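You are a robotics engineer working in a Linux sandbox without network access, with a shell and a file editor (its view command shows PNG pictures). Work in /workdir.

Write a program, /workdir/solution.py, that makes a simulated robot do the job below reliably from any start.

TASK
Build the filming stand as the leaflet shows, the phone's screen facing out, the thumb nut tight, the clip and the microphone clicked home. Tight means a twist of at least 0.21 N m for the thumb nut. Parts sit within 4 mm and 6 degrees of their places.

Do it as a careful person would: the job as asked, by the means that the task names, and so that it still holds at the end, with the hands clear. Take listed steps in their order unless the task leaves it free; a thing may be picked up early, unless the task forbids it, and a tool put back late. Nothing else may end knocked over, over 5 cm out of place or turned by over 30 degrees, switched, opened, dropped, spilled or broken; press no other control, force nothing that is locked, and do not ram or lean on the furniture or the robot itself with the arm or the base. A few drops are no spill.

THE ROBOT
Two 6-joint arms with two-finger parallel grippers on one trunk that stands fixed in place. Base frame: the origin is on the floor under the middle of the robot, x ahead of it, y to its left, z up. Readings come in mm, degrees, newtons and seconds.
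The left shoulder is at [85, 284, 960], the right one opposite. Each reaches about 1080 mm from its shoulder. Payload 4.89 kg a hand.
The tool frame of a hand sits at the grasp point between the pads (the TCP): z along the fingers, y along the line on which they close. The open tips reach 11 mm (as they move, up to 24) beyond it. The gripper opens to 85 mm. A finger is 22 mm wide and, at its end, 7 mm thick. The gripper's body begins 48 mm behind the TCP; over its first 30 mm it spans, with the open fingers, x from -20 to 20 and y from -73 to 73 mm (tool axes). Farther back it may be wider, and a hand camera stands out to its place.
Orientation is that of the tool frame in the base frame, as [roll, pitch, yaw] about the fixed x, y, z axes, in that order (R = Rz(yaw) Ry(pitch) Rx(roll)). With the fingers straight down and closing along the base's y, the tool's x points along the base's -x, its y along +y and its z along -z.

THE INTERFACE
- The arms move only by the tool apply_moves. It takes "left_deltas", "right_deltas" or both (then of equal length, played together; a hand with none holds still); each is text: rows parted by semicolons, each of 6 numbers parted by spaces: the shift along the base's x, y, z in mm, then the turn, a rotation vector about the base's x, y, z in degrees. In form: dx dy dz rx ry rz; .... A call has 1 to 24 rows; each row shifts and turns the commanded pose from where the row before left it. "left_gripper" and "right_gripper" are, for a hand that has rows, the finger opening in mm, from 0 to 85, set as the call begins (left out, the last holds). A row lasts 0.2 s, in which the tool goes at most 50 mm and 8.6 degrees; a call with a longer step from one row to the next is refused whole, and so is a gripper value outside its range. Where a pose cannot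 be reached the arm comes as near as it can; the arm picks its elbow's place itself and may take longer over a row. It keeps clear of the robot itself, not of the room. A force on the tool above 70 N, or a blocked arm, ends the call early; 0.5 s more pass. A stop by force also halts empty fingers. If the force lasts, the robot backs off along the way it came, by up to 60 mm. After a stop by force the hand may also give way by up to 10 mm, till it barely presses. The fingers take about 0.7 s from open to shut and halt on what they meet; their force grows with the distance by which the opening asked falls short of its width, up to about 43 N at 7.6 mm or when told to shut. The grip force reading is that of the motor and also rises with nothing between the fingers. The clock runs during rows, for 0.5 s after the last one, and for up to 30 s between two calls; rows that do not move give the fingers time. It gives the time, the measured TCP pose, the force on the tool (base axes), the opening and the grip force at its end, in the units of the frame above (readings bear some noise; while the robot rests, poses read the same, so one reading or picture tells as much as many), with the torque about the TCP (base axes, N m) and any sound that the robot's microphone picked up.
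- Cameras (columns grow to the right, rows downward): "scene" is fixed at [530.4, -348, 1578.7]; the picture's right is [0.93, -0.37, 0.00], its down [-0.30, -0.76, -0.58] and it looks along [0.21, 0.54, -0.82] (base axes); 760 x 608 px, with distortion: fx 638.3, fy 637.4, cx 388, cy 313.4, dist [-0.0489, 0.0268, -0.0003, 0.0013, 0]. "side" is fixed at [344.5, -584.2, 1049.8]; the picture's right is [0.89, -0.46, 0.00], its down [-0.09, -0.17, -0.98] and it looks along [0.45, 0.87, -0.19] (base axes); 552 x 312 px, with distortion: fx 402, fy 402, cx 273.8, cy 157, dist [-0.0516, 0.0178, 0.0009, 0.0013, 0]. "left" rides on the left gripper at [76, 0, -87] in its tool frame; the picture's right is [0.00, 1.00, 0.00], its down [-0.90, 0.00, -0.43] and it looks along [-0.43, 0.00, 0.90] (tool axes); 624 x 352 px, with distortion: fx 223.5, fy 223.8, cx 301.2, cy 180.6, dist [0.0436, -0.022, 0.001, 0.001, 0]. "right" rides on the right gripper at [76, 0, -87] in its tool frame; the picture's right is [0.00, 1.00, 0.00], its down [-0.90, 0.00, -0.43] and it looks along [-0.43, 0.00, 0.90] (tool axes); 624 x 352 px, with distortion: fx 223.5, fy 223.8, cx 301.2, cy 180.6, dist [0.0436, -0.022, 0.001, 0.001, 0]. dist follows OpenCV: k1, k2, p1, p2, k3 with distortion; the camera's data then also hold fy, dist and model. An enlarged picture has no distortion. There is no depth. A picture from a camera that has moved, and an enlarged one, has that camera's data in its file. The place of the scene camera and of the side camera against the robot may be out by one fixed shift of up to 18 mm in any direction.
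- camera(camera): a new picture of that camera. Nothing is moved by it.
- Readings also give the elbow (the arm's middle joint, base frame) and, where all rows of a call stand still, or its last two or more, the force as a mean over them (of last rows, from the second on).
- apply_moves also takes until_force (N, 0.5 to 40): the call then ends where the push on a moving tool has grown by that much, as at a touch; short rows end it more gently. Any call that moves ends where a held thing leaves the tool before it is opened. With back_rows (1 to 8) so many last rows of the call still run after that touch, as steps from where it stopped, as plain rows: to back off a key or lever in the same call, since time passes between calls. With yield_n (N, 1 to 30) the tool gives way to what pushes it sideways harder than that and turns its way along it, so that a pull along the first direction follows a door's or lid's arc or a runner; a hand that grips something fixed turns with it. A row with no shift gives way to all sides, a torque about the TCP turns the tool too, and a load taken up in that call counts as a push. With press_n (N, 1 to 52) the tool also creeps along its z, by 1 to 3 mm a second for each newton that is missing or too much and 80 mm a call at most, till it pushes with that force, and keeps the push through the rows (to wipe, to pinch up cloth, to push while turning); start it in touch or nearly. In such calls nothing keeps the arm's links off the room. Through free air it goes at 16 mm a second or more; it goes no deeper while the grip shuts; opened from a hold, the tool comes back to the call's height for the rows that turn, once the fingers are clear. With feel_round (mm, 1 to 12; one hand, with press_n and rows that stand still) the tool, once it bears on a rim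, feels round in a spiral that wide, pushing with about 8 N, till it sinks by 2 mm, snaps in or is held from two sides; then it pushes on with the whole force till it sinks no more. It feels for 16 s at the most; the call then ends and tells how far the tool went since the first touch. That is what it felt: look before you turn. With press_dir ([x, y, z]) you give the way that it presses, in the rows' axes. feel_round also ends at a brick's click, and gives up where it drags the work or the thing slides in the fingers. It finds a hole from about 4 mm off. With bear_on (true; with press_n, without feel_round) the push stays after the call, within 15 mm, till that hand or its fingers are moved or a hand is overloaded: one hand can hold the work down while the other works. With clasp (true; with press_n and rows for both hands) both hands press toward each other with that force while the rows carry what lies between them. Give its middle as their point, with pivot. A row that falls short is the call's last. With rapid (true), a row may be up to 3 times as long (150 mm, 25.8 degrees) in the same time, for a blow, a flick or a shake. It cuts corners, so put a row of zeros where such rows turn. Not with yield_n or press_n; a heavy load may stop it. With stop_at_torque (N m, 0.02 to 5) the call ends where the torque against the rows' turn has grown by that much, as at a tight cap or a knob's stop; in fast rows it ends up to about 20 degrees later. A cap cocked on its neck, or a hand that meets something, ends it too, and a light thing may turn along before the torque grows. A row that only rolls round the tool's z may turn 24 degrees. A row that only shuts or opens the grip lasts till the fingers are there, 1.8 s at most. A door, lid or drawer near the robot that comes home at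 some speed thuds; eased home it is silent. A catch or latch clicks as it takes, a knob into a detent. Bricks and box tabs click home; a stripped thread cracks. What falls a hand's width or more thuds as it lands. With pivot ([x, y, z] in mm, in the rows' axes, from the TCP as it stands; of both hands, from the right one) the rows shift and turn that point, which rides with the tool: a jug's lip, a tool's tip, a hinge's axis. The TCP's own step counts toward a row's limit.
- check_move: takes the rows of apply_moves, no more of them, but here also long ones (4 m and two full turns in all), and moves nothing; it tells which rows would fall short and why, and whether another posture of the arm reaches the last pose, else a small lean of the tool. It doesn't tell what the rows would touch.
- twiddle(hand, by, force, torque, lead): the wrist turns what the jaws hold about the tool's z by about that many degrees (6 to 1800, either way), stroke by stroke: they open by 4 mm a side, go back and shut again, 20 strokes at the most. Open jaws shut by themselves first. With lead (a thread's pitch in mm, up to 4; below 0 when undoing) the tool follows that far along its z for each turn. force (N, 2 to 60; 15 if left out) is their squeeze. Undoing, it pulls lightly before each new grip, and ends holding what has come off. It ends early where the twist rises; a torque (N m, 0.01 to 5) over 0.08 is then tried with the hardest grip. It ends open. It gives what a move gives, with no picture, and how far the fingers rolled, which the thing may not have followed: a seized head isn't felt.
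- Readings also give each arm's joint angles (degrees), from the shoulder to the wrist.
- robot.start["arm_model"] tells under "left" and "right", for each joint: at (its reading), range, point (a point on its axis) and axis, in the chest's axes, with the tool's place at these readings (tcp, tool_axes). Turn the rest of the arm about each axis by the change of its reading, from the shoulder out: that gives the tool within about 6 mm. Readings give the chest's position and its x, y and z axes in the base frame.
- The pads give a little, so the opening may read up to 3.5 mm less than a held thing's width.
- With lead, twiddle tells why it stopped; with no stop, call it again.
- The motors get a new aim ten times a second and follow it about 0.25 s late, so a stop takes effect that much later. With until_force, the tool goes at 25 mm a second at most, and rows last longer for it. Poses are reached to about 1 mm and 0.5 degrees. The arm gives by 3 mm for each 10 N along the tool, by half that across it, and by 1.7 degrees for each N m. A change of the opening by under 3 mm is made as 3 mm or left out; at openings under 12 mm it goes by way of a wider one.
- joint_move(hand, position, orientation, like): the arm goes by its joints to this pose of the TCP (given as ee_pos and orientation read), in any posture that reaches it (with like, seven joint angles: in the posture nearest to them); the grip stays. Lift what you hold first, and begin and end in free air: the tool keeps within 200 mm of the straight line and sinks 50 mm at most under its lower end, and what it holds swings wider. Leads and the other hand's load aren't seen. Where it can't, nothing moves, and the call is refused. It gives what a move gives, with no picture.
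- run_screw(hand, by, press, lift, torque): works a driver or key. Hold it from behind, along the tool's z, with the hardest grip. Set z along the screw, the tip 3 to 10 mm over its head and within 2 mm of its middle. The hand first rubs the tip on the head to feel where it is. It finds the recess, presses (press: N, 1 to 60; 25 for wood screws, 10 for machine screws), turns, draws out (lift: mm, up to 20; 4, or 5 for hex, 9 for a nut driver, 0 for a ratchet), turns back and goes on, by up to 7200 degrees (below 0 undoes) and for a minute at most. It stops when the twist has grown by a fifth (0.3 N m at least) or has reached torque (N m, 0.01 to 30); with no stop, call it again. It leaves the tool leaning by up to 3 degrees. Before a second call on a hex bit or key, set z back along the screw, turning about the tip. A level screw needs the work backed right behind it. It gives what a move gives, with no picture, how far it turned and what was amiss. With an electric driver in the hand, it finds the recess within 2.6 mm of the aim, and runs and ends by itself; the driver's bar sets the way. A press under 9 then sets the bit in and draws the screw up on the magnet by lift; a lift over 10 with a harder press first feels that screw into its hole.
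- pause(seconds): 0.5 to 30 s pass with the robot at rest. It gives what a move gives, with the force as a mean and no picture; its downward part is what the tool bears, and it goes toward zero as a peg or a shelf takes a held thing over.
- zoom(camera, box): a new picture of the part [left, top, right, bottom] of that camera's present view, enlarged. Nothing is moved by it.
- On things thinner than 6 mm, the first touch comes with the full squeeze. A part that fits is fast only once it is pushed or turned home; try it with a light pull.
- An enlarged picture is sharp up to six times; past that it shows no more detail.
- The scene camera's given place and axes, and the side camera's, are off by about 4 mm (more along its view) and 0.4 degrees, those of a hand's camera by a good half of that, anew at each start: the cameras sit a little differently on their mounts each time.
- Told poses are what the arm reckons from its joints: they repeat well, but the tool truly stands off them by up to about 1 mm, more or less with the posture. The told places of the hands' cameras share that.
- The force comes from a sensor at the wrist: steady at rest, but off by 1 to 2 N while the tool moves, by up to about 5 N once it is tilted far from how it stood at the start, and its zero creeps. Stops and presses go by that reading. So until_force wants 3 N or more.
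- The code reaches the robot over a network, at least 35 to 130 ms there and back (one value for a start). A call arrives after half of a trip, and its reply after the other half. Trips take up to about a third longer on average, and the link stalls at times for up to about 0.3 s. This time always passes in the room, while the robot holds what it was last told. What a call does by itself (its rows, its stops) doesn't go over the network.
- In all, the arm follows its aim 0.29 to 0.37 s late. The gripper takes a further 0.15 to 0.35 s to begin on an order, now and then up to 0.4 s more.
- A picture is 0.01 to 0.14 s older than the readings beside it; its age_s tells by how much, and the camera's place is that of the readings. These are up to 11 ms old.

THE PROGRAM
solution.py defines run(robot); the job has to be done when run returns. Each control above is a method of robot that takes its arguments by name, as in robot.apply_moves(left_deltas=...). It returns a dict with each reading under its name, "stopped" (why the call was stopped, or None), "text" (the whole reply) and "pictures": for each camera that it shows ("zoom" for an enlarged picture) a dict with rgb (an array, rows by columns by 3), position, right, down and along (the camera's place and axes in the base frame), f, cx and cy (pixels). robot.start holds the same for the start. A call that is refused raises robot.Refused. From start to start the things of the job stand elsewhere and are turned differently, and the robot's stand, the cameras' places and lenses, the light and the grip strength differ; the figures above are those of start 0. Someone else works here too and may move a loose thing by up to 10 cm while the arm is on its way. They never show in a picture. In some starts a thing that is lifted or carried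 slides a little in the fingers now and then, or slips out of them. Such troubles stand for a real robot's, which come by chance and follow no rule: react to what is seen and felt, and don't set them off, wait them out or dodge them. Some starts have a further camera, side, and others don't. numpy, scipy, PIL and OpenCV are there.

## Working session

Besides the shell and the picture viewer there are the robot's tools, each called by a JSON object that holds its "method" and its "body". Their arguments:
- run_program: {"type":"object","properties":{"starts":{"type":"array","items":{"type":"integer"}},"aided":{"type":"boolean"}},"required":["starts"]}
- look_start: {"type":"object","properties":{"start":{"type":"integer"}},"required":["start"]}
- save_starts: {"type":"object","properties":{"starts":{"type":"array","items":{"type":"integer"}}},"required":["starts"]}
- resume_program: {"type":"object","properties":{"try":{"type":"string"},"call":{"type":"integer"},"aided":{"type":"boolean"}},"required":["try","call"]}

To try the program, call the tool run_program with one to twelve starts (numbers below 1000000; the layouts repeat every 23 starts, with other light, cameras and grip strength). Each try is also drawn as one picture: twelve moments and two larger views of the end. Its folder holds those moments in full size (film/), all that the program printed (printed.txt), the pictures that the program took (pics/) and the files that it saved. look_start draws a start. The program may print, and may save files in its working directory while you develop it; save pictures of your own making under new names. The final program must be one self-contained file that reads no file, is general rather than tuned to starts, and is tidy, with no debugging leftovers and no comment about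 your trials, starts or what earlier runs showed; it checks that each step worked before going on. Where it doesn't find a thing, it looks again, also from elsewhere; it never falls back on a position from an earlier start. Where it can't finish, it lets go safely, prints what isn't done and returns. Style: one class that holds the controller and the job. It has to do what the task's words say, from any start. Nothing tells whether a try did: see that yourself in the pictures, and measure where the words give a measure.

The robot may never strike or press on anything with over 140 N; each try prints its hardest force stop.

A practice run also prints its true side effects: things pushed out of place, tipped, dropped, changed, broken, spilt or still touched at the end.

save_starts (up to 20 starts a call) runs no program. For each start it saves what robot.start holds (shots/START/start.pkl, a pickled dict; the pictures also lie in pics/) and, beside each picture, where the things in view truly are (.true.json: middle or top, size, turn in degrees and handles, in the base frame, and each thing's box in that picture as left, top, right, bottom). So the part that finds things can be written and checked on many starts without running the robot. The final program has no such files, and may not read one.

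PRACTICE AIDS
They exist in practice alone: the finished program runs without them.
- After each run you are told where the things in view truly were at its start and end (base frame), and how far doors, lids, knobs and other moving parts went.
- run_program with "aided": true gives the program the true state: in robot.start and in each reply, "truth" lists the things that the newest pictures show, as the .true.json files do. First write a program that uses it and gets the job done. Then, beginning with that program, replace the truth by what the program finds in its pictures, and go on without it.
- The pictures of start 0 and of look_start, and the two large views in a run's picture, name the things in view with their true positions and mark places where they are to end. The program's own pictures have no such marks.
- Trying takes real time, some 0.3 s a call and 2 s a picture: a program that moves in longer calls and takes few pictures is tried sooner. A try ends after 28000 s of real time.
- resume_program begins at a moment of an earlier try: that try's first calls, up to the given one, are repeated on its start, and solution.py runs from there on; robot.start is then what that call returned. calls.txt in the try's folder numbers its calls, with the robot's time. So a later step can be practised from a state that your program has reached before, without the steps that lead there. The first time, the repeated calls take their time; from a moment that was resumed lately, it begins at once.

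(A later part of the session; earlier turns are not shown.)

```bash
cd /workdir && sed -n 300,680p src/z_job.py
```

```text
            points = np.c_[spots, np.full(len(spots), TABLE_HEIGHT + 40)]
            spots = spots[clearance(points[:, None], 0.0, [(shape, self.table) for shape in self.clutter]) > -4]
        found, rough = [(None, 0.0)], [np.zeros((0, 4, 4))]
        fallen = fallen and name in SEATS
        for resting in RESTING[name] + ON_EDGE.get(name, []) if fallen else AS_LAID_OUT.get(name, [np.eye(4)]):
            for rise in (0, 10, 20) if fallen else (0,):
                poses = table_poses(name, shift(z=rise) @ resting, spots, views, cell)
                rough.append(front_runners(name, poses, views, cell, 6) if len(poses) else poses)
                if rise == 0:
                    found.append(best_pose(name, rough[-1], views, play(name, resting), cell, mounts))
        if fallen:
            pose, score = propped_pose(name, np.vstack(rough), views, mounts)
            found.append((pose, score - 0.04))
        if name in SLOTS and 'rest' in self.things:
            poses = slot_poses(name, self.things['rest'], range(-45, 46, 3), (-20, 20), (-3, 0, 3), fallen)
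            found.append(best_pose(name, poses, views, SLOTTED, 3.0, mounts))
        return max(found, key=lambda result: result[1])

    def find(self, name, views, **options):
        """Takes the result of a search as a thing's pose if it is good enough; gives its score."""
        pose, score = self.search(name, views, **options)
        if score > FOUND:
            self.things[name] = pose
        return score

    def calibrate(self, views):
        """Fits the cameras' mounting errors together with the poses of the things found so far."""
        guesses = [guess(name, pose, play(name, pose), views) for name, pose in without(self.things, 'leaflet').items()]
        errors = fit(guesses, AS_TOLD, reach=4)
        self.things.update({item.name: item.pose for item in guesses})
        self.correct(views, errors)

    def correct(self, views, errors):
        for source, error in errors.items():
            self.mount_errors[source] = self.mount_errors[source] @ error
            for view in views:
                if view.source == source:
                    view.camera = view.camera @ error

    def take_stock(self, views):
        """Finds the parts on the table and calibrates the cameras by them; gives each part's score."""
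        for source in AS_TOLD:
            whites = [table_white(view, self.table) for view in views if view.source == source]
            whites = [white for white in whites if white is not None]
            if whites:
                self.whites[source] = np.median(whites, axis=0)
        for view in views:
            view.things, view.white = self.things, self.whites[view.source]
        fixed, views = views[0], views[:0:-1]
        scores = {}
        for name in SEARCH_ORDER:
            scores[name] = self.find(name, views, mounts=AS_TOLD if name in SEARCH_ORDER[:3] else None)
            if name == 'rest':
                self.calibrate(views)
            if name == 'clip':
                self.correct([fixed], {'scene': camera_shift(fixed, without(self.things, 'leaflet'))})
                views.append(fixed)
                self.calibrate(views)
        self.calibrate(views)
        for name in SEARCH_ORDER:
            if scores[name] < SURE + 0.12:
                scores[name] = self.find(name, views)
        return without(scores, 'leaflet')

    def nearest_hands(self, point):
        return sorted(HANDS, key=lambda hand: np.linalg.norm(place(SIDE[hand], ARM_FOOT) - point))

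    def sightings(self, name, around):
        """Looks round a point, then all over the table, from ever new sides; yields a thing's poses and scores."""
        views, places = [], [] if around is None else [around] * 2
        for middle in places + [place(self.table, (x, -130, 0)) for x in (-430, -150, 130) * 2]:
            views[:0] = map(self.panorama, self.watch_anew(patch(middle), views, *OVERVIEW))
            if len(views) >= 2:
                near = around if len(views) == 2 else None
                pose, score = self.search(name, [*views[:3], self.panorama('scene')], near, 300, fallen=True)
                if score > FOUND:
                    yield pose, score

    def confirm(self, name, pose):
        """Searches again, in enlarged views, where a thing may be; gives the pose and its score."""
        points = place(pose @ shift(*SHAPES[name].middle), wall(*np.outer(SHAPES[name].half + 15, (-1, 1))))
        views = self.close_views(points)
        views[:0] = self.close_views(points, self.watch_anew(points, views, *OVERVIEW))
        pose, score = self.search(name, views, place(pose, CORES[name][0]), 45, fallen=True)
        if name == 'filter' and score > FOUND:
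            # It is nearly square.
            pose, score = best_pose(name, flipped(name, pose, 'y', np.array([0, 90])), views, PROPPED, 3.0)
        return pose, score if len(views) > 1 else 0.7 * score

    def look_for(self, name, around=None):
        """Finds a thing that isn't where it was thought to be, in any pose."""
        former = {part: self.things.pop(part) for part in (name, *(self.mounted if name == 'base' else ()))
                  if part in self.things}
        best, most = None, LIKELY
        for sighting, first in self.sightings(name, around):
            pose, score = self.confirm(name, sighting)
            score = max(score, (score + first) / 2)
            if score > most:
                best, most = pose, score
            if score > SURE:
                break
        if best is None:
            self.things.update(former)
            raise RuntimeError(f'the {name} is nowhere to be seen')
        self.things[name] = best
        self.things.update((part, self.seat_of(part)) for part in self.mounted if part not in self.things)
        self.just_seen.add(name)
        self.unoriented |= {name} & MARKS.keys()

    def displaced(self, hand, name):
        """Those of a part and its loose neighbours that seem to have been moved."""
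        here, names = self.things[name][:3, 3], set()
        views = [self.view(hand, [(0, 0, 1, 1)]), *self.close_views(patch(here), ['scene'])]
        for other, pose in without(self.things, 'leaflet', *self.just_seen, *self.mounted).items():
            (score,), (shown,) = evidence(other, pose[None], views, 3.0)
            if other == name or (np.linalg.norm(pose[:3, 3] - here) < 220 and shown > 0.3 and score < 0.35):
                found, merit = self.search(other, views, place(pose, CORES[other][0]), 125)
                if merit > LIKELY and evidence(other, found[None], views, 3.0)[0][0] > score + 0.12:
                    if np.linalg.norm(place(found - pose, SHAPES[other].middle)) > 4:
                        names.add(other)
        return names

    def orient(self, name, either_end):
        """Makes sure which face of the phone is its screen and, if in doubt, which end of a part is its top."""
        pose, views = self.things[name], []
        middle, (width, _, height) = place(pose, SHAPES[name].middle), SHAPES[name].half
        face = place(pose, grid(np.linspace(-width, width, 4), np.linspace(0, 2 * height, 3)).reshape(-1, 3)[:, [0, 2, 1]])
        eyes = [middle + pose[:3, :3] @ (turn('y', angle)[:3, 0] * 300) for angle in range(0, 360, 30)]
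        hands = self.nearest_hands(middle)
        for hand in hands[0], *hands, *hands:
            if self.go_and_watch(hand, face, (250, 330, 430), (25, 35, 45, 65), eyes):
                views += self.close_views(face, [hand])
                eyes.append(self.camera(hand)[:3, 3])
            front = sum(screen_votes(self.things[name], view) for view in views) if name == 'phone' else 1.0
            pose = self.things[name] if front >= 0 else flipped(name, self.things[name], 'z')
            top = sum(top_votes(name, pose, view) for view in views) if either_end else 1.0
            if abs(front) > 0.45 and (abs(top) > 0.45 or (name == 'phone' and pose[2, 1] < -0.8)):
                break
        self.things[name] = pose if top >= 0 else flipped(name, pose, 'y')
        if abs(top) > 0.2:
            self.unoriented.discard(name)

    # ---- planning

    def layout_before(self, name, things):
        """The other things as they will stand when a part's turn comes, and that part's place."""
        things = dict(things)
        for part, (parent, seat, _) in SEATS.items():
            if part == name:
                return self.obstacles(without(things, name)), things[parent] @ seat
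            if part not in self.mounted:
                things[part] = things[parent] @ seat

    def spots_for(self, name, things, upright):
        """Where a part can be put down among some things."""
        spots = free_spots(name, self.table, things, upright)
        if name in SLOTS:
            spots += list(slot_poses(name, self.things['rest'], (0, -20, 20), [SLOTS[name]], [0], not upright))
        return spots

    def next_move(self, name, site=None):
        """The move of a part to its seat, or else to a spot from which its seat is easier to reach.

        With a site, the part has to make room for the base there.
        """
        later, seat = self.layout_before(name, self.things if site is None else self.things | {'base': site})
        now, here = self.obstacles(without(self.things, name)), self.things[name]
        taking, seating = pick_options(name, here, later), seat_options(name, seat, later)
        direct = taking.cost + seating.cost + self.setbacks[name] + (0 if site is None else np.inf)
        if direct.min() > seating.cost.min() + DETOUR:
            spots = [here] + self.spots_for(name, now + later, lean(here) < 10)
            options = [pick_options(name, here, now)] + [grip_options(name, spot, LIFT) for spot in spots[1:]]
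            awkward, unchecked = (lean(np.array(spots)) > 10) + 2.0 * (name in SLOTS), np.arange(len(spots)) > 0
            awkward[1:] += 4 * np.exp(-to_edge(np.array(spots)[1:, :3, 3], self.table) / 40)
            for _ in range(60):
                costs = np.array([option.cost for option in options]) + (awkward + 0.3 * unchecked)[:, None, None]
                costs[0] += self.setbacks[name]
                route = cheapest_route(costs, np.r_[direct.min() + awkward[0], (costs[1:] + seating.cost).min((1, 2))])
                if not route:
                    break
                states = [state for state, _, _ in route if unchecked[state]]
                if not states:
                    state, hand, index = route[0]
                    return plan_move(name, hand, index, options[0], options[state], spots[state])
                for state in states:
                    options[state], unchecked[state] = grip_options(name, spots[state], LIFT, now + later), False
        if np.isfinite(direct.min()):
            return plan_move(name, *np.unravel_index(direct.argmin(), direct.shape), taking, seating)
        return None

    def site_cost(self, things, takings, limit=np.inf):
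        """How hard the whole job is in a layout: first by reach alone, then among the things; inf if over a limit."""
        costs = dict.fromkeys(takings, 0.0)
        for thorough, name in product((False, True), sorted(takings, key=lambda name: name not in HARD_TO_REACH)):
            later, seat = self.layout_before(name, things)
            seating = seat_options(name, seat, later if thorough else None).cost
            taking = pick_options(name, things[name], later).cost if thorough and name in SLOTS else takings[name]
            detour = np.inf if name in SLOTS else seating.min() + DETOUR
            costs[name] = min((taking + seating).min(), detour, 30)
            if np.linalg.norm(list(costs.values())) > limit:
                return np.inf
        return np.linalg.norm(list(costs.values()))

    def base_move(self, site, things):
        """The move of the base to a site among some things, and its cost."""
        room = self.obstacles(without(things, 'base'))
        taking, leaving = (grip_options('base', pose, LIFT, room, 35) for pose in (self.things['base'], site))
        costs = taking.cost + leaving.cost + self.setbacks['base']
        return plan_move('base', *np.unravel_index(costs.argmin(), costs.shape), taking, leaving, site), costs.min()

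    def choose_site(self):
        """Where the base has all seats within reach, and the parts in its way there; None if it stands well."""
        takings = {name: pick_options(name, self.things[name], self.obstacles(without(self.things, name))).cost
                   for name in SEATS}
        best, least = None, self.site_cost(self.things, takings)
        if least < 10:
            return None
        loose = {name: self.things[name] for name in SEATS if name not in SLOTS}
        fixed = self.obstacles(without(self.things, 'base', *loose))
        for site, effort, blocking in base_sites(self.things['base'], self.table, fixed, loose):
            if effort + 7 > least:
                break
            things = without(self.things, *blocking) | {'base': site}
            if seat_options('nut', self.layout_before('nut', things)[1]).cost.min() < 2:
                cost = effort + self.site_cost(things, takings, min(least - effort - 1, 29))
                if cost < least and (cost := cost + self.base_move(site, things)[1]) < least:
                    best, least = (site, blocking), cost
        return best

    # ---- handling

    def make_way(self, move):
        """Puts the other arm clear of a move, and where it can watch the seat."""
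        name, other = move.name, OTHER[move.hand]
        target = self.layout_before(name, self.things)[1] if move.spot is None else move.spot
        rise = SEATS[name][2] + 8 if move.spot is None else LIFT
        start, end = self.things[name] @ move.take, target @ move.leave
        postures = joints_for(move.hand, np.array([
            shift(z=rise) @ end, end, shift(z=rise + 50) @ end, end @ shift(z=-move.back),
            start, start @ shift(z=-move.back), shift(z=170) @ start]))
        postures = postures[~np.isnan(postures[:, 0])]
        if move.spot is None or slotted(name, target):
            own = (tool_pose(move.hand, postures[0]) @ HAND_CAMERA)[:3, 3]
            eyes = [*both_sides([own], target[:3, 3]), self.camera('scene')[:3, 3]]
            if self.go_and_watch(other, joint_points(name, shift(z=rise) @ target, target),
                                 (220, 300, 400, 520), (10, 25, 40), eyes, postures):
                return
        if arm_gap(other, self.joints(other), self.tool_balls(other), self.surroundings(other, postures)[-1:]) < 20:
            self.park(other, postures)

    def locate(self, hand, name):
        """Measures a loose part from close by; finds it and its neighbours anew if they have been moved."""
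        pose, mounts = self.things[name], CALIBRATED | {hand: (1e-3,) * 6}
        views, middle = self.close_views(place(pose, PART_BALLS[name][:, :3])), level_frame(name, pose)
        part = likeliest(name, pose, middle @ PUSHES @ inverse(middle) @ pose, play(name, pose), views, middle, mounts)
        fit([part], mounts, reach=3)
        self.things[name] = part.pose
        moved = self.displaced(hand, name) | (set() if part.support > SUPPORTED else {name})
        for other in sorted(moved, key=SEARCH_ORDER.index):
            self.look_for(other, self.things[other][:3, 3])
        return not moved

    def pick_up(self, move):
        """Grips a part and lifts it; tells whether the hand has it."""
        name, hand = move.name, move.hand
        hover = move.take @ shift(z=-move.back)
        self.grip(hand, move.opening)
        if not self.reach(hand, self.things[name] @ hover):
            return False
        if not self.locate(hand, name):
            move.outdated = True
            return False
        self.just_seen.clear()
        goal = self.things[name] @ move.take
        self.line(hand, self.things[name] @ hover)
        if not self.line(hand, goal, pace=5, until_force=8):
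            self.settle(hand, goal)
            off = to_twist(inverse(goal) @ self.tool(hand)) * [1, 0, 1, 0, 1, 0]
            self.grip(hand, SOFT_GRIPS.get(name, 0))
            self.held = SimpleNamespace(name=name, hand=hand, width=move.width, grip=move.leave @ from_twist(off),
                                        origin=goal @ inverse(move.leave), views=[])
            self.slipped = self.clicked = False
            if self.holding():
                del self.things[name]
                self.line(hand, shift(z=LIFT) @ self.tool(hand), pace=8)
                return True
        self.let_go(move)
        return False

    def holding(self):
        """Whether the hand has its part the way it took it."""
        if self.held is None or self.slipped:
            return False
        width = SOFT_GRIPS.get(self.held.name, self.held.width)
        return abs(self.width(self.held.hand) - width) < min(4, 0.7 * width)

    def regain(self):
        """After a slip, measures anew what the fingers still have; tells whether they have the part."""
        if self.held is None or self.holding():
            return self.holding()
        self.call('pause', seconds=1.0)
        name, self.held.width = self.held.name, self.width(self.held.hand)
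        self.slipped = self.held.width < EMPTY
        if not self.slipped and not self.gauge(self.known()[name]):
            self.slipped = name in SOFT_GRIPS
        return self.holding()

    def let_go(self, move):
        """Opens the fingers and draws the hand back."""
        self.held = None
        self.grip(move.hand, opening_for(move.width))
        self.line(move.hand, self.tool(move.hand) @ shift(z=-move.back))

    def host_guess(self, host, seat, views, mounts):
        """A guess at the pose of a thing on which a part has its seat."""
        seat = shift(*seat[:3, 3])
        poses = seat @ PUSHES @ inverse(seat) @ self.things[host]
        return likeliest(host, self.things[host], poses, ON_STAND, views, seat, mounts)

    def gauge(self, target, host=None):
        """Measures the held part in the fingers, and also what it goes on; tells whether both showed."""
        if not self.holding():
            return False
        name, hand = self.held.name, self.held.hand
        tool, pose, mounts = self.tool(hand), self.known()[name], CALIBRATED | {hand: OWN_CAMERA}
        views = self.close_views(joint_points(name, pose, target))
        part = likeliest(name, pose, tool @ SLIDES @ inverse(self.held.grip), IN_HAND, views, tool, mounts,
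                         gripped_shape(name, self.held.grip[:3, 1]))
        hosts = [self.host_guess(host, target, views + self.held.views, mounts)] if host else []
        fit([part, *hosts], mounts, reach=3)
        if refuted(part):
            return False
        self.held.grip = inverse(part.pose) @ tool
        for found in hosts:
            if refuted(found):
                self.held.views = []
                self.look_for('rest' if host == 'rest' else 'base', target[:3, 3])
                return False
            self.held.views = self.held.views or [view for view in views if view.source == hand]
            self.move_along(host, found.pose @ inverse(self.things[host]))
        return True

    def move_along(self, name, motion):
        """Corrects the pose of a part of the stand and of all that sits on it."""
        self.things[name] = rigid(motion @ self.things[name])
        for part in self.mounted:
            if SEATS[part][0] == name:
                self.move_along(part, motion)

    def can_leave(self, pose):
        """Whether the hand, as it now holds the part, can bring it down to a pose and open there."""
        hand, width = self.held.hand, self.held.width
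        joints = joints_for(hand, key_poses(pose @ self.held.grip, 30, 20))
        return np.isfinite(joints).all() and all(
            arm_gap(hand, postures, hand_balls(opening), self.obstacles(self.things)).min() > -1.5
            for postures, opening in ((joints[::2], width), (joints[1::2], opening_for(width))))

    def height_over(self, target):
        return (inverse(target) @ self.known()[self.held.name])[2, 3]

    def lower(self, target, end, force, entry=0.0):
        """Lowers the held part toward a place till it bears on something; slowly where a touch is due."""
        heights = [self.height_over(target)]
        while heights[-1] > end:
            near = heights[-1] < end + 9 or abs(heights[-1] - entry) < 5
            heights.append(max(end, heights[-1] - (1.5 if near else 4)))
        self.follow(self.held.hand, list(target @ shift(z=heights[1:]) @ self.held.grip), until_force=force)
        return self.height_over(target)

    def feel_round(self, hand):
        """Lets the held part, which bears on a rim, find its way in."""
        self.rows(hand, np.zeros((6, 6)), press_n=9, press_dir=[0, 0, -1], feel_round=4)

    def put_down(self, move, spot):
        """Stands the held part on a spot; tells whether it did."""
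        hand, rest = move.hand, self.things['rest']
        if not self.reach(hand, shift(z=LIFT) @ spot @ self.held.grip):
            return False
        if not (self.gauge(spot, 'rest' if slotted(move.name, spot) else None) and self.can_leave(spot)):
            return False
        spot = self.things['rest'] @ inverse(rest) @ spot
```

```bash
cd /workdir && cat src/g_plan.py src/h_grip.py
```

```text
# ---------------------------------------------------------------- keeping clear

def fixtures(*limits):
    return [obstacle(rounded_box(wall(*box))[None]) for box in limits]


TRUNK = fixtures(((-110, 210), (-550, 550), (0, 800)), ((-70, 130), (-80, 80), (800, 1900)))
# In the table's frame: its top, the walls behind and beside it, and room for door fittings.
ROOM = fixtures(((-700, 700), (-370, 400), (-700, 0)), ((-2000, 2000), (360, 900), (-700, 2000)),
                ((-1300, -686), (-2500, 900), (-700, 2000)), ((-1300, -620), (-2500, -480), (100, 420)))
UNSURVEYED = fixtures(((-700, 700), (-355, 400), (0, 150)), ((-700, 700), (-60, 400), (0, 280)))
LINK_MARGIN, SHOULDER_MARGIN = 12.0, 50.0
LIFT = 45.0
LINK_COUNT = sum(map(len, LINK_BALLS))


def arm_gap(hand, joints, tool_balls, things):
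    """Least gap, per posture, between an arm and the things or its own upper links."""
    centres, radii = arm_balls(hand, joints, tool_balls)
    upper, outer = len(LINK_BALLS[0]) + len(LINK_BALLS[1]) - 4, np.r_[LINK_COUNT - 2, LINK_COUNT - 1, -1]
    own = (np.linalg.norm(centres[..., outer, None, :] - centres[..., None, :upper, :], axis=-1)
           - radii[outer, None] - radii[:upper] - SHOULDER_MARGIN * (np.arange(upper) < 3)).min((-1, -2))
    return np.minimum.reduce([
        own, clearance(centres[..., :LINK_COUNT, :], radii[:LINK_COUNT] + LINK_MARGIN, things),
        clearance(centres[..., LINK_COUNT:, :], radii[LINK_COUNT:], things)])


def arm_obstacle(hand, joints, margin=15.0):
    """An arm in one or more postures as a thing to keep clear of."""
    coarse = np.array([[0, -42, -25, 38], [0, 42, -25, 38], [0, -35, -70, 38], [0, 35, -70, 38], [75, 0, -96, 32]])
    centres, radii = arm_balls(hand, np.atleast_2d(joints), coarse)
    radii = np.tile(radii + margin, len(centres))[:, None]
    return obstacle(np.c_[centres.reshape(-1, 3), np.tile(radii, 4)]), np.eye(4)


def strain(joints):
    """Cost of postures near the ends of the arm's range."""
    slack = np.minimum((joints - JOINT_RANGE[0]) / [20, 20, 25, 20, 30, 30],
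                       (JOINT_RANGE[1] - joints) / [20, 20, 6, 20, 30, 30])
    return np.nan_to_num(((1 - slack).clip(0) ** 2 + 3 * (1 - 2.5 * slack).clip(0) ** 2).sum(-1), nan=np.inf)


def stretch(joints):
    """Cost of postures that leave too little reach to make up for a part that sits askew in the fingers."""
    spare = 212 * (np.cos(np.radians(JOINT_RANGE[0, 2])) - np.cos(np.radians(joints[..., 2])))
    return np.nan_to_num(10 * (1 - spare / 32).clip(0) ** 2)


def subdivide(hand, postures, step=12.0):
    """Postures along straight lines in joint space, the tool moving about a step (mm) between them."""
    path = [postures[0]]
    for start, end in zip(postures, postures[1:]):
        tools = tool_pose(hand, np.linspace(start, end, 6))
        length = np.linalg.norm(np.diff(tools[:, :3, 3], axis=0), axis=1).sum()
        path += list(np.linspace(start, end, int((length + 3 * np.abs(end - start).max()) / step) + 2)[1:])


def raised(hand, joints, tool_balls, height, inward):
    """The posture with the tool lifted till all of it is over a height, and drawn toward the arm."""
    tool = tool_pose(hand, joints)
    rise = max(0.0, height - (place(tool, tool_balls[:, :3])[:, 2] - tool_balls[:, 3]).min())
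    way = unit(place(SIDE[hand], ARM_FOOT)[:2] - tool[:2, 3])
    pulls = np.arange(inward, inward + 300, 15.0)
    postures = joints_for(hand, shift(*(pulls * way[:, None]), rise) @ tool)
    postures = postures[~np.isnan(postures[:, 0])]
    return postures[0] if len(postures) else joints


def plan_route(hand, start, goal, tool_balls, things, height, margin=15.0):
    """A few postures that lead from start to goal clear of the things, travelling over a height; or None."""
    ends = arm_gap(hand, np.array([start, goal]), tool_balls, things)

    def free(postures, to_goal=True, from_start=True):
        path = subdivide(hand, postures)
        steps = np.arange(len(path))
        needed = np.full(len(path), margin)
        if from_start:
            needed = np.minimum(needed, ends[0] - 1 + 0.5 * steps)
        if to_goal:
            needed = np.minimum(needed, ends[1] - 1 + 0.5 * steps[::-1])
        return (arm_gap(hand, path, tool_balls, things) >= needed).all()

    distance = np.linalg.norm(np.diff(tool_pose(hand, np.array([start, goal]))[:, :3, 3], axis=0))
    if distance < 120 and free([start, goal]):
        return [start, goal]
    lifts = list(product((0, 70, 140, 230), (0, 100, 220)))
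    leaving = [raised(hand, start, tool_balls, height + more, inward) for more, inward in lifts]
    coming = [raised(hand, goal, tool_balls, height + more, inward) for more, inward in lifts]
    for first, last in zip(leaving, coming):
        if free([start, first, last, goal]):
            return [start, first, last, goal]
    leaving = [via for via in leaving if free([start, via], to_goal=False)] + [start]
    coming = [via for via in coming if free([via, goal], from_start=False)] + [goal]
    chance = np.random.default_rng(0)
    for attempt in range(250):
        first, last = leaving[chance.integers(len(leaving))], coming[chance.integers(len(coming))]
        middle = first + chance.random(6) * (last - first) + chance.normal(0, attempt / 10, 6)
        route = [start, first, middle.clip(JOINT_RANGE[0] + 1, JOINT_RANGE[1] - 1), last, goal]
        if arm_gap(hand, route[2], tool_balls, things) >= margin and free(route):
            return route
    return None


def to_edge(points, table):
    """How far points are inside the table's edges."""
    return (SHAPES['table'].half[:2] - np.abs(place(inverse(table), points)[..., :2])).min(-1)


def carrying_risk(points, table, things):
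    """Per set of a part's points, how unsafe it is there: it may graze the table, fall off it, or fall among things."""
    height = (points[..., 2].min(1) - TABLE_HEIGHT).clip(0)
    below = points.mean(1) * [1, 1, 0] + [0, 0, TABLE_HEIGHT + 10]
    room, scatter = clearance(below[:, None], 0.0, things, 200.0).clip(0), 25 + 0.4 * height
    return (0.5 + (LIFT - height).clip(0) / 10 + 10 * np.exp(-to_edge(below, table).clip(-30) / scatter)
            + height / 150 * (1 + 2 * np.exp(-room / scatter)))


def safer_route(hand, route, tool_balls, things, risk, margin=25.0):
    """A route bent, by trial and error, to where some risk (a function of the tool's poses) adds up to the least."""
    ends = np.array([route[0], route[-1]])
    end_gaps, end_places = arm_gap(hand, ends, tool_balls, things), tool_pose(hand, ends)[:, :3, 3]

    def rate(postures, limit=np.inf):
        path = subdivide(hand, postures)
        tools = tool_pose(hand, path)
        steps = np.linalg.norm(np.diff(tools[:, :3, 3], axis=0), axis=1) + 2 * np.linalg.norm(np.diff(path, axis=0), axis=1)
        costs = risk(tools) + strain(path)
        cost = steps @ (costs[1:] + costs[:-1]) / 2
        if cost > limit:
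            return cost, np.inf
        needed = (end_gaps + 0.15 * np.linalg.norm(tools[:, None, :3, 3] - end_places, axis=-1)).min(1).clip(None, margin)
        lack = (needed - 1 - arm_gap(hand, path, tool_balls, things)).clip(0)
        return cost + 20 * lack.sum(), lack.max()

    route = np.insert(route, range(1, len(route)), np.add(route[1:], route[:-1]) / 2, axis=0)
    chance = np.random.default_rng(0)
    for size in np.geomspace(1, 0.15, 40 * len(route)):
        first = chance.integers(1, len(route) - 1)
        piece = route[first - 1:first + chance.integers(2, 4)]
        cost, lack = rate(piece)
        for _ in range(6):
            straight = np.linspace(piece[0], piece[-1], len(piece))[1:-1]
            tools = tool_pose(hand, piece[1:-1] + size * chance.normal(0, 0.4) * (piece[-1] - piece[0]))
            tools[:, :3, 3] = tool_pose(hand, piece[1:-1] + size * chance.random() * (straight - piece[1:-1]))[:, :3, 3]
            trial = np.vstack([piece[0], joints_for(hand, shift(*size * chance.normal(0, 50, 3)) @ tools), piece[-1]])
            if np.isfinite(trial).all():
                new_cost, new_lack = rate(trial, cost)
                if new_cost < cost and new_lack <= lack:
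                    piece[:], cost, lack = trial, new_cost, new_lack
    return route


def thin_out(poses, pace):
    """Leaves so many of a dense list of poses that the tool goes by pace (mm) a row; starts and ends gently."""
    steps = np.array([pose_step(start, end) for start, end in zip(poses, poses[1:])])
    rows = np.maximum(np.linalg.norm(steps[:, :3], axis=1) / pace, np.linalg.norm(steps[:, 3:], axis=1) / 7.5)
    done = np.cumsum(rows)
    rows *= 1 + np.exp(-done) + np.exp(done - done[-1])
    done = np.r_[0, np.cumsum(rows + 1e-6)]
    places = np.interp(np.linspace(0, done[-1], int(done[-1]) + 2)[1:], done, np.arange(len(done)))
    index = places.astype(int).clip(None, len(steps) - 1)
    return [apply_step(poses[i], steps[i] * (at - i)) for i, at in zip(index, places)]


def past_balls(points, eye, centres, radii):
    """Which points no ball hides from the eye."""
    outside = np.linalg.norm(centres - eye, axis=1) > radii
    centres, radii = centres[outside], radii[outside]
    rays, lengths = unit(points - eye), np.linalg.norm(points - eye, axis=1)
    along = (rays @ (centres - eye).T).clip(0, lengths[:, None])
    return (np.linalg.norm(eye + along[..., None] * rays[:, None] - centres, axis=-1) > radii).all(1)


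def viewpoints(hand, target, distances, elevations):
    """Postures in which the hand's camera looks at a point, and the camera's poses."""
    far, high, around, roll = np.array(
        list(product(distances, elevations, range(0, 360, 15), (0, 45, -45, 90, -90, 180))), float).T
    cameras = (shift(*target) @ turn('z', around) @ turn('x', -90 - high) @ shift(z=-far)
               @ turn('z', roll) @ turn('x', -8))
    joints = joints_for(hand, cameras @ inverse(HAND_CAMERA))
    valid = ~np.isnan(joints[:, 0])
    return joints[valid], cameras[valid]


def both_sides(eyes, target):
    """Some eyes and those opposite them, from where a target shows much the same outline."""
    return [target + (eye - target) * [side, side, 1] for eye in eyes for side in (1, -1)]


def parking_postures(hand):
    """Postures with the tool hanging down beside or before the shoulder."""
    x, y, z = np.array(list(product((200, 300, 400, 500), (-150, -300, -450, -600, -750), (1050, 1170, 1290))), float).T
    joints = joints_for(hand, SIDE[hand] @ shift(x, y, z) @ DOWN @ SIDE[hand])
    return joints[~np.isnan(joints[:, 0])]


# ---------------------------------------------------------------- choosing grips

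# The leaflet's steps: what each part goes on, its place there and how deep the two engage.
SEATS = {
    'bank': ('base', shift(0, -36, 16), 17.5), 'pole': ('base', shift(0, 30, 16), 55),
    'bar': ('pole', shift(0, -24.6, 119.9), 24), 'nut': ('bar', shift(0, 24.6, 11.9), 13),
    'cradle': ('bar', shift(0, -23.4, 11.9), 16), 'phone': ('cradle', shift(0, 0, 23.4), 24),
    'clip': ('cradle', shift(0, 4, 94.5), 14), 'light': ('bar', shift(114, 25.2, 11.9), 16),
    'battery': ('light', shift(0, 14.1, 21.1), 23), 'filter': ('light', shift(0, -20.1, 21.1), 52),
    'mic': ('bar', shift(-114, 24.6, 11.9), 22), 'foam': ('mic', shift(0, 0, 54), 30)}
# How far over its place a part leaves the fingers: the nut rests on its thread, the filter slides home.
LET_GO = dict.fromkeys(SEATS, 0.0) | {'nut': 7.4, 'filter': 7.0}
# Where parts are gripped: point, closing axis, width, how far the fingertips go past the point, cost.
GRIP_SITES = {
    'base': [((0, 30, 52), 'y', 14.7, 14, 0)],
    'bank': [((0, 0, 44), 'y', 21.7, 12, 0), ((22, 0, 44), 'y', 21.7, 12, 0.3), ((-22, 0, 44), 'y', 21.7, 12, 0.3),
             ((0, 0, 30), 'z', 60, 9, 1), ((28, 0, 30), 'z', 60, 7, 1.5), ((-28, 0, 30), 'z', 60, 7, 1.5)],
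    'pole': [((0, 0, 100), 'y', 24, 10, 0), ((0, 0, 100), 'x', 31.9, 10, 0.1),
             ((0, 0, 30), 'y', 31.7, 10, 0.5), ((0, 0, 30), 'x', 39.7, 10, 0.5)],
    'bar': [((0, -5, 6), 'x', 32, 4.5, 0), ((32, 24.6, 6), 'y', 29.7, 4.5, 0.5), ((-32, 24.6, 6), 'y', 29.7, 4.5, 0.5),
            ((60, 24.6, 6), 'z', 11.9, 9, 2), ((-60, 24.6, 6), 'z', 11.9, 9, 2)],
    'nut': [((0, 0, 11), 'y', 31.7, 6, 0), ((0, 0, 8.5), 'z', 17, 6, 1)],
    'cradle': [((0, 9.5, 80), 'y', 7.7, 10, 0), ((0, 9.5, 70), 'x', 31.5, 3, 0.6), ((0, 0, 9), 'x', 40, 6, 1.5),
               ((42, 0, 20), 'y', 16.8, 6, 1.5), ((-42, 0, 20), 'y', 16.8, 6, 1.5)],
    'phone': [((31, 0, 54), 'y', 7.4, 12, 0), ((-31, 0, 54), 'y', 7.4, 12, 0), ((0, 0, 35.3), 'z', 70.7, 3.2, 1)],
    'clip': [((0, 3, 8), 'x', 27.8, 5.5, 0), ((0, 0, 7), 'y', 26.9, 5, 0.3), ((0, 5.5, 7.8), 'z', 15.6, 5, 1)],
    'light': [((0, -8.55, 60), 'y', 18.4, 10, 0), ((0, -0.7, 9), 'x', 50, 6, 1), ((0, -7, 58), 'x', 71.7, 0, 1),
              ((0, -0.7, 8), 'y', 44, 6, 1.5)],
    'battery': [((0, 3, 44), 'x', 38, 11, 0), ((0, 0, 40), 'x', 38, 8, 0.2), ((0, 0, 40), 'y', 19.6, 10, 0.2),
                ((0, 0, 16), 'x', 38, 8, 1), ((0, 0, 27.8), 'z', 55.7, 7, 1)],
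    'filter': [((0, 0, 55), 'y', 2.7, 8, 0), ((0, 0, 42), 'x', 64.2, 1.3, 1)],
    'mic': [((0, 0, 42), 'y', 18, 9, 0), ((0, 0, 25), 'y', 18, 9, 1)],
    'foam': [((0, 0, 20), 'y', 36, 8, 0)]}
JAW_AXES = {'x': turn('z', 90), 'y': np.eye(4), 'z': turn('x', 90)}
# Openings with which soft parts are held.
SOFT_GRIPS = {'foam': 32.0}
MOST_LEAN = 92.0
SHOVE_OPENING = 14.0


def gripped_shape(name, closing):
    """The model of a part between fingers that close along a direction of it."""
    corners = SHAPES[name].corners
    return model(corners - 0.08 * np.outer(corners @ closing, closing)) if name in SOFT_GRIPS else SHAPES[name]


def opening_for(width, skew=0.0):
    return min(width + 16 + 0.7 * abs(skew), 85.0)


def grips_for(name):
    """All tool poses, in a part's frame, in which the open hand fits round it."""
    shape, rows = SHAPES[name], []
    for point, axis, width, depth, cost in GRIP_SITES[name]:
        balls = hand_balls(opening_for(width))
        for angle, flip in product(range(-180, 180, 15), (0, 180)):
            slant = np.radians(abs((angle + 45) % 90 - 45))
            past = (depth - 11 * np.sin(slant)) / np.cos(slant)
            pose = (shift(*point) @ JAW_AXES[axis] @ turn('y', angle) @ DOWN @ turn('z', flip)
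                    @ shift(z=past - tip_reach(width)))
            corners = place(inverse(pose), shape.corners)
            back = np.clip(tip_reach(width) - corners[:, 2].min(), 20, 55) + 25
            approach = pose @ shift(z=-np.linspace(0, back, 8))
            if clearance(place(approach, balls[:, :3]), balls[:, 3], [(shape, np.eye(4))]).min() > 1.5:
                rows.append((pose, width, back, cost + 0.5 * np.sin(slant), np.vstack([balls, hand_balls(width)])))
    return SimpleNamespace(**dict(zip(('pose', 'width', 'back', 'cost', 'balls'), map(np.array, zip(*rows)))))


def twins(name):
    """The turns about its own axis that leave a part as it is."""
    return turn('z', np.arange(0, 360, PERIODS[name] or 15))


def part_balls(name):
    """Balls along the edges of a part."""
    points = SHAPES[name].point
    return np.c_[points[spread_out(points, 40)], np.full(40, 3.0)]


GRIPS = {name: grips_for(name) for name in GRIP_SITES}
PART_BALLS = {name: part_balls(name) for name in GRIP_SITES}


def key_poses(tools, back, rise):
    """The grip's pose twice, then poses on the way back and on the way up; even ones are gripping."""
    return np.stack([tools, tools, shift(z=rise / 2) @ tools, tools @ shift(z=-back / 2),
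                     shift(z=rise) @ tools, tools @ shift(z=-back)], -3)


def standing(things):
    """Those things that reach up from the table, as against the table and what is below it."""
    return [(shape, pose) for shape, pose in things if place(pose, shape.middle)[2] > TABLE_HEIGHT]


def grip_options(name, pose, rise, things=None, most_lean=MOST_LEAN, skews=(0,), seating=False):
    """Per hand and grip, the best way to handle a part at a pose: cost, tool pose in the part's frame, skew.

    A skewed hand leans sideways and tips the part into line as it closes.
    Without things, only the arm's range and the table top are regarded.
    """
    grips, count = GRIPS[name], len(twins(name))
    square = np.tile(twins(name)[:, None] @ grips.pose, (len(skews), 1, 1, 1))
    skews = np.repeat(skews, count)
    local = square @ (shift(z=12) @ turn('x', skews) @ shift(z=-12))[:, None]
    tools = pose @ local
    leaning, sloping = 180 - lean(tools), np.abs(square[..., :3, 1] @ pose[2, :3])
    way, index = np.nonzero((leaning < most_lean) & (sloping < 0.3))
    tools, balls = tools[way, index], grips.balls[index]
    lowest = ((balls[..., :3] * tools[:, None, 2, :3]).sum(-1) - balls[..., 3]).min(1) + tools[:, 2, 3]
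    way, index, tools = (array[lowest > TABLE_HEIGHT - 0.3] for array in (way, index, tools))
    basic = grips.cost[index] + 0.6 * (leaning[way, index] / 45) ** 2 + 3 * sloping[way, index] + (skews[way] / 12) ** 2
    poses = key_poses(tools, grips.back[index], rise)
    costs = np.full((2, *local.shape[:2]), np.inf)
    for h, hand in enumerate(HANDS):
        joints = joints_for(hand, poses if things else poses[:, 3:])
        total = basic + (strain(joints) + seating * stretch(joints)).max(1)
        for width, skew in product(np.unique(grips.width), np.unique(skews)) if things else ():
            some = np.isfinite(total) & (grips.width[index] == width) & (skews[way] == skew)
            shut, wide = hand_balls(width), hand_balls(opening_for(width, skew))
            gaps = np.minimum(arm_gap(hand, joints[some, ::2], shut, standing(things)),
                              arm_gap(hand, joints[some, 1::2], wide, standing(things))).min(1)
            clear = (gaps > 1) & (arm_gap(hand, joints[some, 1], wide, [*things, (SHAPES[name], pose)]) > 0.5)
            total[some] += np.where(clear, 2 * np.exp((1 - gaps) / 3), np.inf)
        costs[h, way, index] = total
    best = costs.argmin(1)
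    return SimpleNamespace(cost=costs.min(1), grip=local[best, np.arange(len(grips.pose))], skew=skews[best])


def pick_options(name, pose, things):
    """The ways to pick a part up; skewed ones are regarded only where square ones are hard."""
    options = grip_options(name, pose, LIFT, things)
    if options.cost.min() > 2.5 and name not in SLOTS:
        return grip_options(name, pose, LIFT, things, skews=(0, -10, 10, -20, 20, -30, 30))
    return options


def seat_options(name, seat, things=None):
    """The ways to mount a part; the nut has to be turned from straight above."""
    return grip_options(name, seat @ shift(z=LET_GO[name]), SEATS[name][2] + 20 - LET_GO[name], things,
                        5 if name == 'nut' else MOST_LEAN, seating=True)


def plan_move(name, hand, index, taking, leaving, spot=None):
    """A move of a part, by one hand and grip, to a spot on the table or else to its seat."""
    width = GRIPS[name].width[index]
    return SimpleNamespace(
        name=name, hand=HANDS[hand], index=index, width=width, opening=opening_for(width, taking.skew[hand, index]),
        back=GRIPS[name].back[index], take=taking.grip[hand, index], leave=leaving.grip[hand, index], spot=spot,
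        outdated=False)


def pressing_pose(name, pose, grip):
    """The pose of the shut hand, turned as for a grip, whose fingertips rest on top of a part."""
    middle, boxes = np.array(GRIP_SITES[name][0][0][:2]), SHAPES[name].boxes
    top = (boxes[:, 2] + boxes[:, 5])[(np.abs(boxes[:, :2] - middle) < boxes[:, 3:5] + 5).all(1)].max()
    rotation, balls = (pose @ grip)[:3, :3], hand_balls(0)
    tips = balls[balls[:, 2] > 15]
    undersides = tips[:, :3] @ rotation.T - tips[:, 3:] * [0, 0, 1]
    lowest = undersides[undersides[:, 2] < undersides[:, 2].min() + 1].mean(0)
    return frame(rotation, place(pose, np.r_[middle, top]) - lowest)


def room_at(poses, points, table, things):
    """Per pose, how far some points of a part are from the table's edges and from what stands on it."""
    points = place(poses, points)
    return np.minimum(to_edge(points, table).min(1), clearance(points, 0.0, standing(things), 40.0))


def free_spots(name, table, things, upright, count=120):
    """Poses in which a part can be put down on the table with room round it."""
    chance, spots = np.random.default_rng(0), []
    for resting in RESTING[name]:
        if lean(resting) < 10 or not upright:
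            middle = place(resting, SHAPES[name].middle) * [1, 1, 0]
            x, y, yaw = chance.uniform((-600, -320, 0), (400, 100, 360), (15 * count, 3)).T
            poses = table @ shift(x, y) @ turn('z', yaw) @ shift(*-middle) @ resting
            spots += list(poses[room_at(poses, PART_BALLS[name][:, :3], table, things) > 30][:count])
    return spots


def shove_ways(name, pose, table, things):
    """Shifts that take a part over the table to where it has more room and is easier to grip; best first."""
    around, length = np.array(list(product(range(0, 360, 15), (40, 80, 130, 190)))).T
    ways = turn('z', around)[:, :3, 0] * length[:, None]
    tracks = shift(*(np.linspace(0, 1, 12)[:, None, None] * ways).T) @ pose
    room = room_at(tracks.reshape(-1, 4, 4), PART_BALLS[name][:, :3], table, things).reshape(len(ways), -1)
    free = room.min(1) > min(room[0, 0], 8) - 1
    ways, ends, room, length = ways[free], tracks[free, -1], room[free], length[free]
    far = np.linalg.norm(ends[:, None, :2, 3] - [place(SIDE[hand], ARM_FOOT)[:2] for hand in HANDS], axis=-1).min(1)
    grips = [np.isfinite(grip_options(name, end, LIFT, things).cost).sum() for end in ends]
    costs = (far - 750).clip(0) / 50 - room[:, -1] / 10 - room.mean(1) / 20 + length / 100 - 3 * np.log1p(grips)
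    return ways[np.argsort(costs)]


def shoving_poses(name, pose, toward):
    """Tool poses in which the fingertips, coming along a direction, are about to touch a part."""
    shape, balls = SHAPES[name], hand_balls(SHOVE_OPENING)
    leaning, around, roll = np.array(list(product((3, 15, 30, 45, 60), range(0, 360, 30), range(0, 360, 45)))).T
    tools = turn('z', around) @ turn('y', leaning) @ turn('z', roll) @ DOWN
    tips = balls[balls[:, 2] > 5]
    centres, heights = place(tools, tips[:, :3]), place(pose, shape.corners)[:, 2]
    lowest = (centres[..., 2] - tips[:, 3]).min(1)
    origins = place(pose, shape.middle) - place(tools, [(0, 0, 21)])[:, 0]
    origins[:, 2] = heights.min() + min(4, np.ptp(heights) / 6) - lowest
    backs = origins[:, None] - np.arange(150, -1, -3)[:, None] * toward
    touching = clearance(backs[:, :, None] + centres[:, None], tips[:, 3], [(shape, pose)], 7.0) < 6
    return (shift(*backs[np.arange(len(backs)), touching.argmax(1)].T) @ tools)[touching.any(1)]


def plan_shove(name, pose, way, starts, things):
    """The hand, and its poses over the start and at the start, that best move a part by a shift; or None."""
    balls, plans = hand_balls(SHOVE_OPENING), []
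    poses = np.stack([starts @ shift(z=-50), starts, starts @ shift(z=-25),
                      *(shift(*share * way) @ starts for share in (0.25, 0.5, 0.75, 1))], 1)
    for hand in HANDS:
        joints = joints_for(hand, poses)
        index = np.flatnonzero(np.isfinite(joints).all((1, 2)))
        gaps = np.minimum(arm_gap(hand, joints[index], balls, standing(things)).min(1),
                          arm_gap(hand, joints[index, :3], balls, [*things, (SHAPES[name], pose)]).min(1) + 2)
        costs = strain(joints[index]).max(1) + (180 - lean(starts[index])) / 25 + 2 * np.exp(-gaps / 4)
        plans += [(cost, hand, *poses[i, :2]) for cost, i, gap in zip(costs, index, gaps) if gap > 2]
    return min(plans, key=lambda plan: plan[0])[1:] if plans else None


def shove_plans(name, pose, table, things):
    """Yields ways to move a part with the fingertips: the shift, whether they press on its top, the hand and poses."""
    on_top = shoving_poses(name, pose, np.array([0, 0, -1]))
    for way in shove_ways(name, pose, table, things):
        for pressing in False, True:
            plan = plan_shove(name, pose, way, on_top if pressing else shoving_poses(name, pose, unit(way)), things)
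            if plan:
                yield way, pressing, *plan


def base_sites(base, table, fixed, loose):
    """Poses for the base near the one it has: the effort of each move, and the loose parts in its way."""
    steps = np.r_[-200:-49:20, -40:41:10, 60:201:20]
    x, y, yaw = np.array(list(product(steps, steps, (0, -12, 12, -25, 25, -50, 50, -90, 90, 180))), float).T
    sites = shift(x, y) @ base @ turn('z', yaw)
    efforts = np.hypot(x, y) / 60 + np.abs(yaw) / 50 + 2 * ((np.hypot(x, y) > 45) | (np.abs(yaw) > 25))
    plate = grid(np.linspace(-72, 72, 9), np.linspace(-55, 55, 7), 8).reshape(-1, 3)
    free = room_at(sites, plate, table, fixed) > 17
    sites, efforts, names = sites[free], efforts[free], np.array(list(loose))
    blocked = np.array([room_at(sites, plate, table, [(SHAPES[name], loose[name])]) < 17 for name in names]).T
    efforts += 2.5 * blocked.sum(1)
    return [(sites[i], efforts[i], names[blocked[i]].tolist()) for i in np.argsort(efforts)]


def joint_points(name, pose, target, height=60):
    """Points on the lower end of a part, both where it is and where it is going."""
    points = PART_BALLS[name][:, :3]
    return place(np.array([pose, target]), points[points[:, 2] < height]).reshape(-1, 3)


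def cheapest_route(costs, goals):
    """The moves (state reached, hand, grip) that lead from state 0 to the best end.

    costs: per state, hand and grip; goals: per state, the cost of ending there.
    """
    flat, values, moves = costs.reshape(len(costs), -1), [goals], []
    for _ in range(3):
        arriving = flat + values[-1][:, None]
        leaving = flat + arriving.min(0) + 2.5
        moves.append((leaving.argmin(1), arriving.argmin(0)))
        values.append(np.minimum(leaving.min(1), goals))
    route, state = [], 0
    for (grip, target), value in zip(moves[::-1], values[::-1]):
        if value[state] < goals[state]:
            route.append((target[grip[state]], *np.unravel_index(grip[state], costs.shape[1:])))
            state = route[-1][0]
    return route
```

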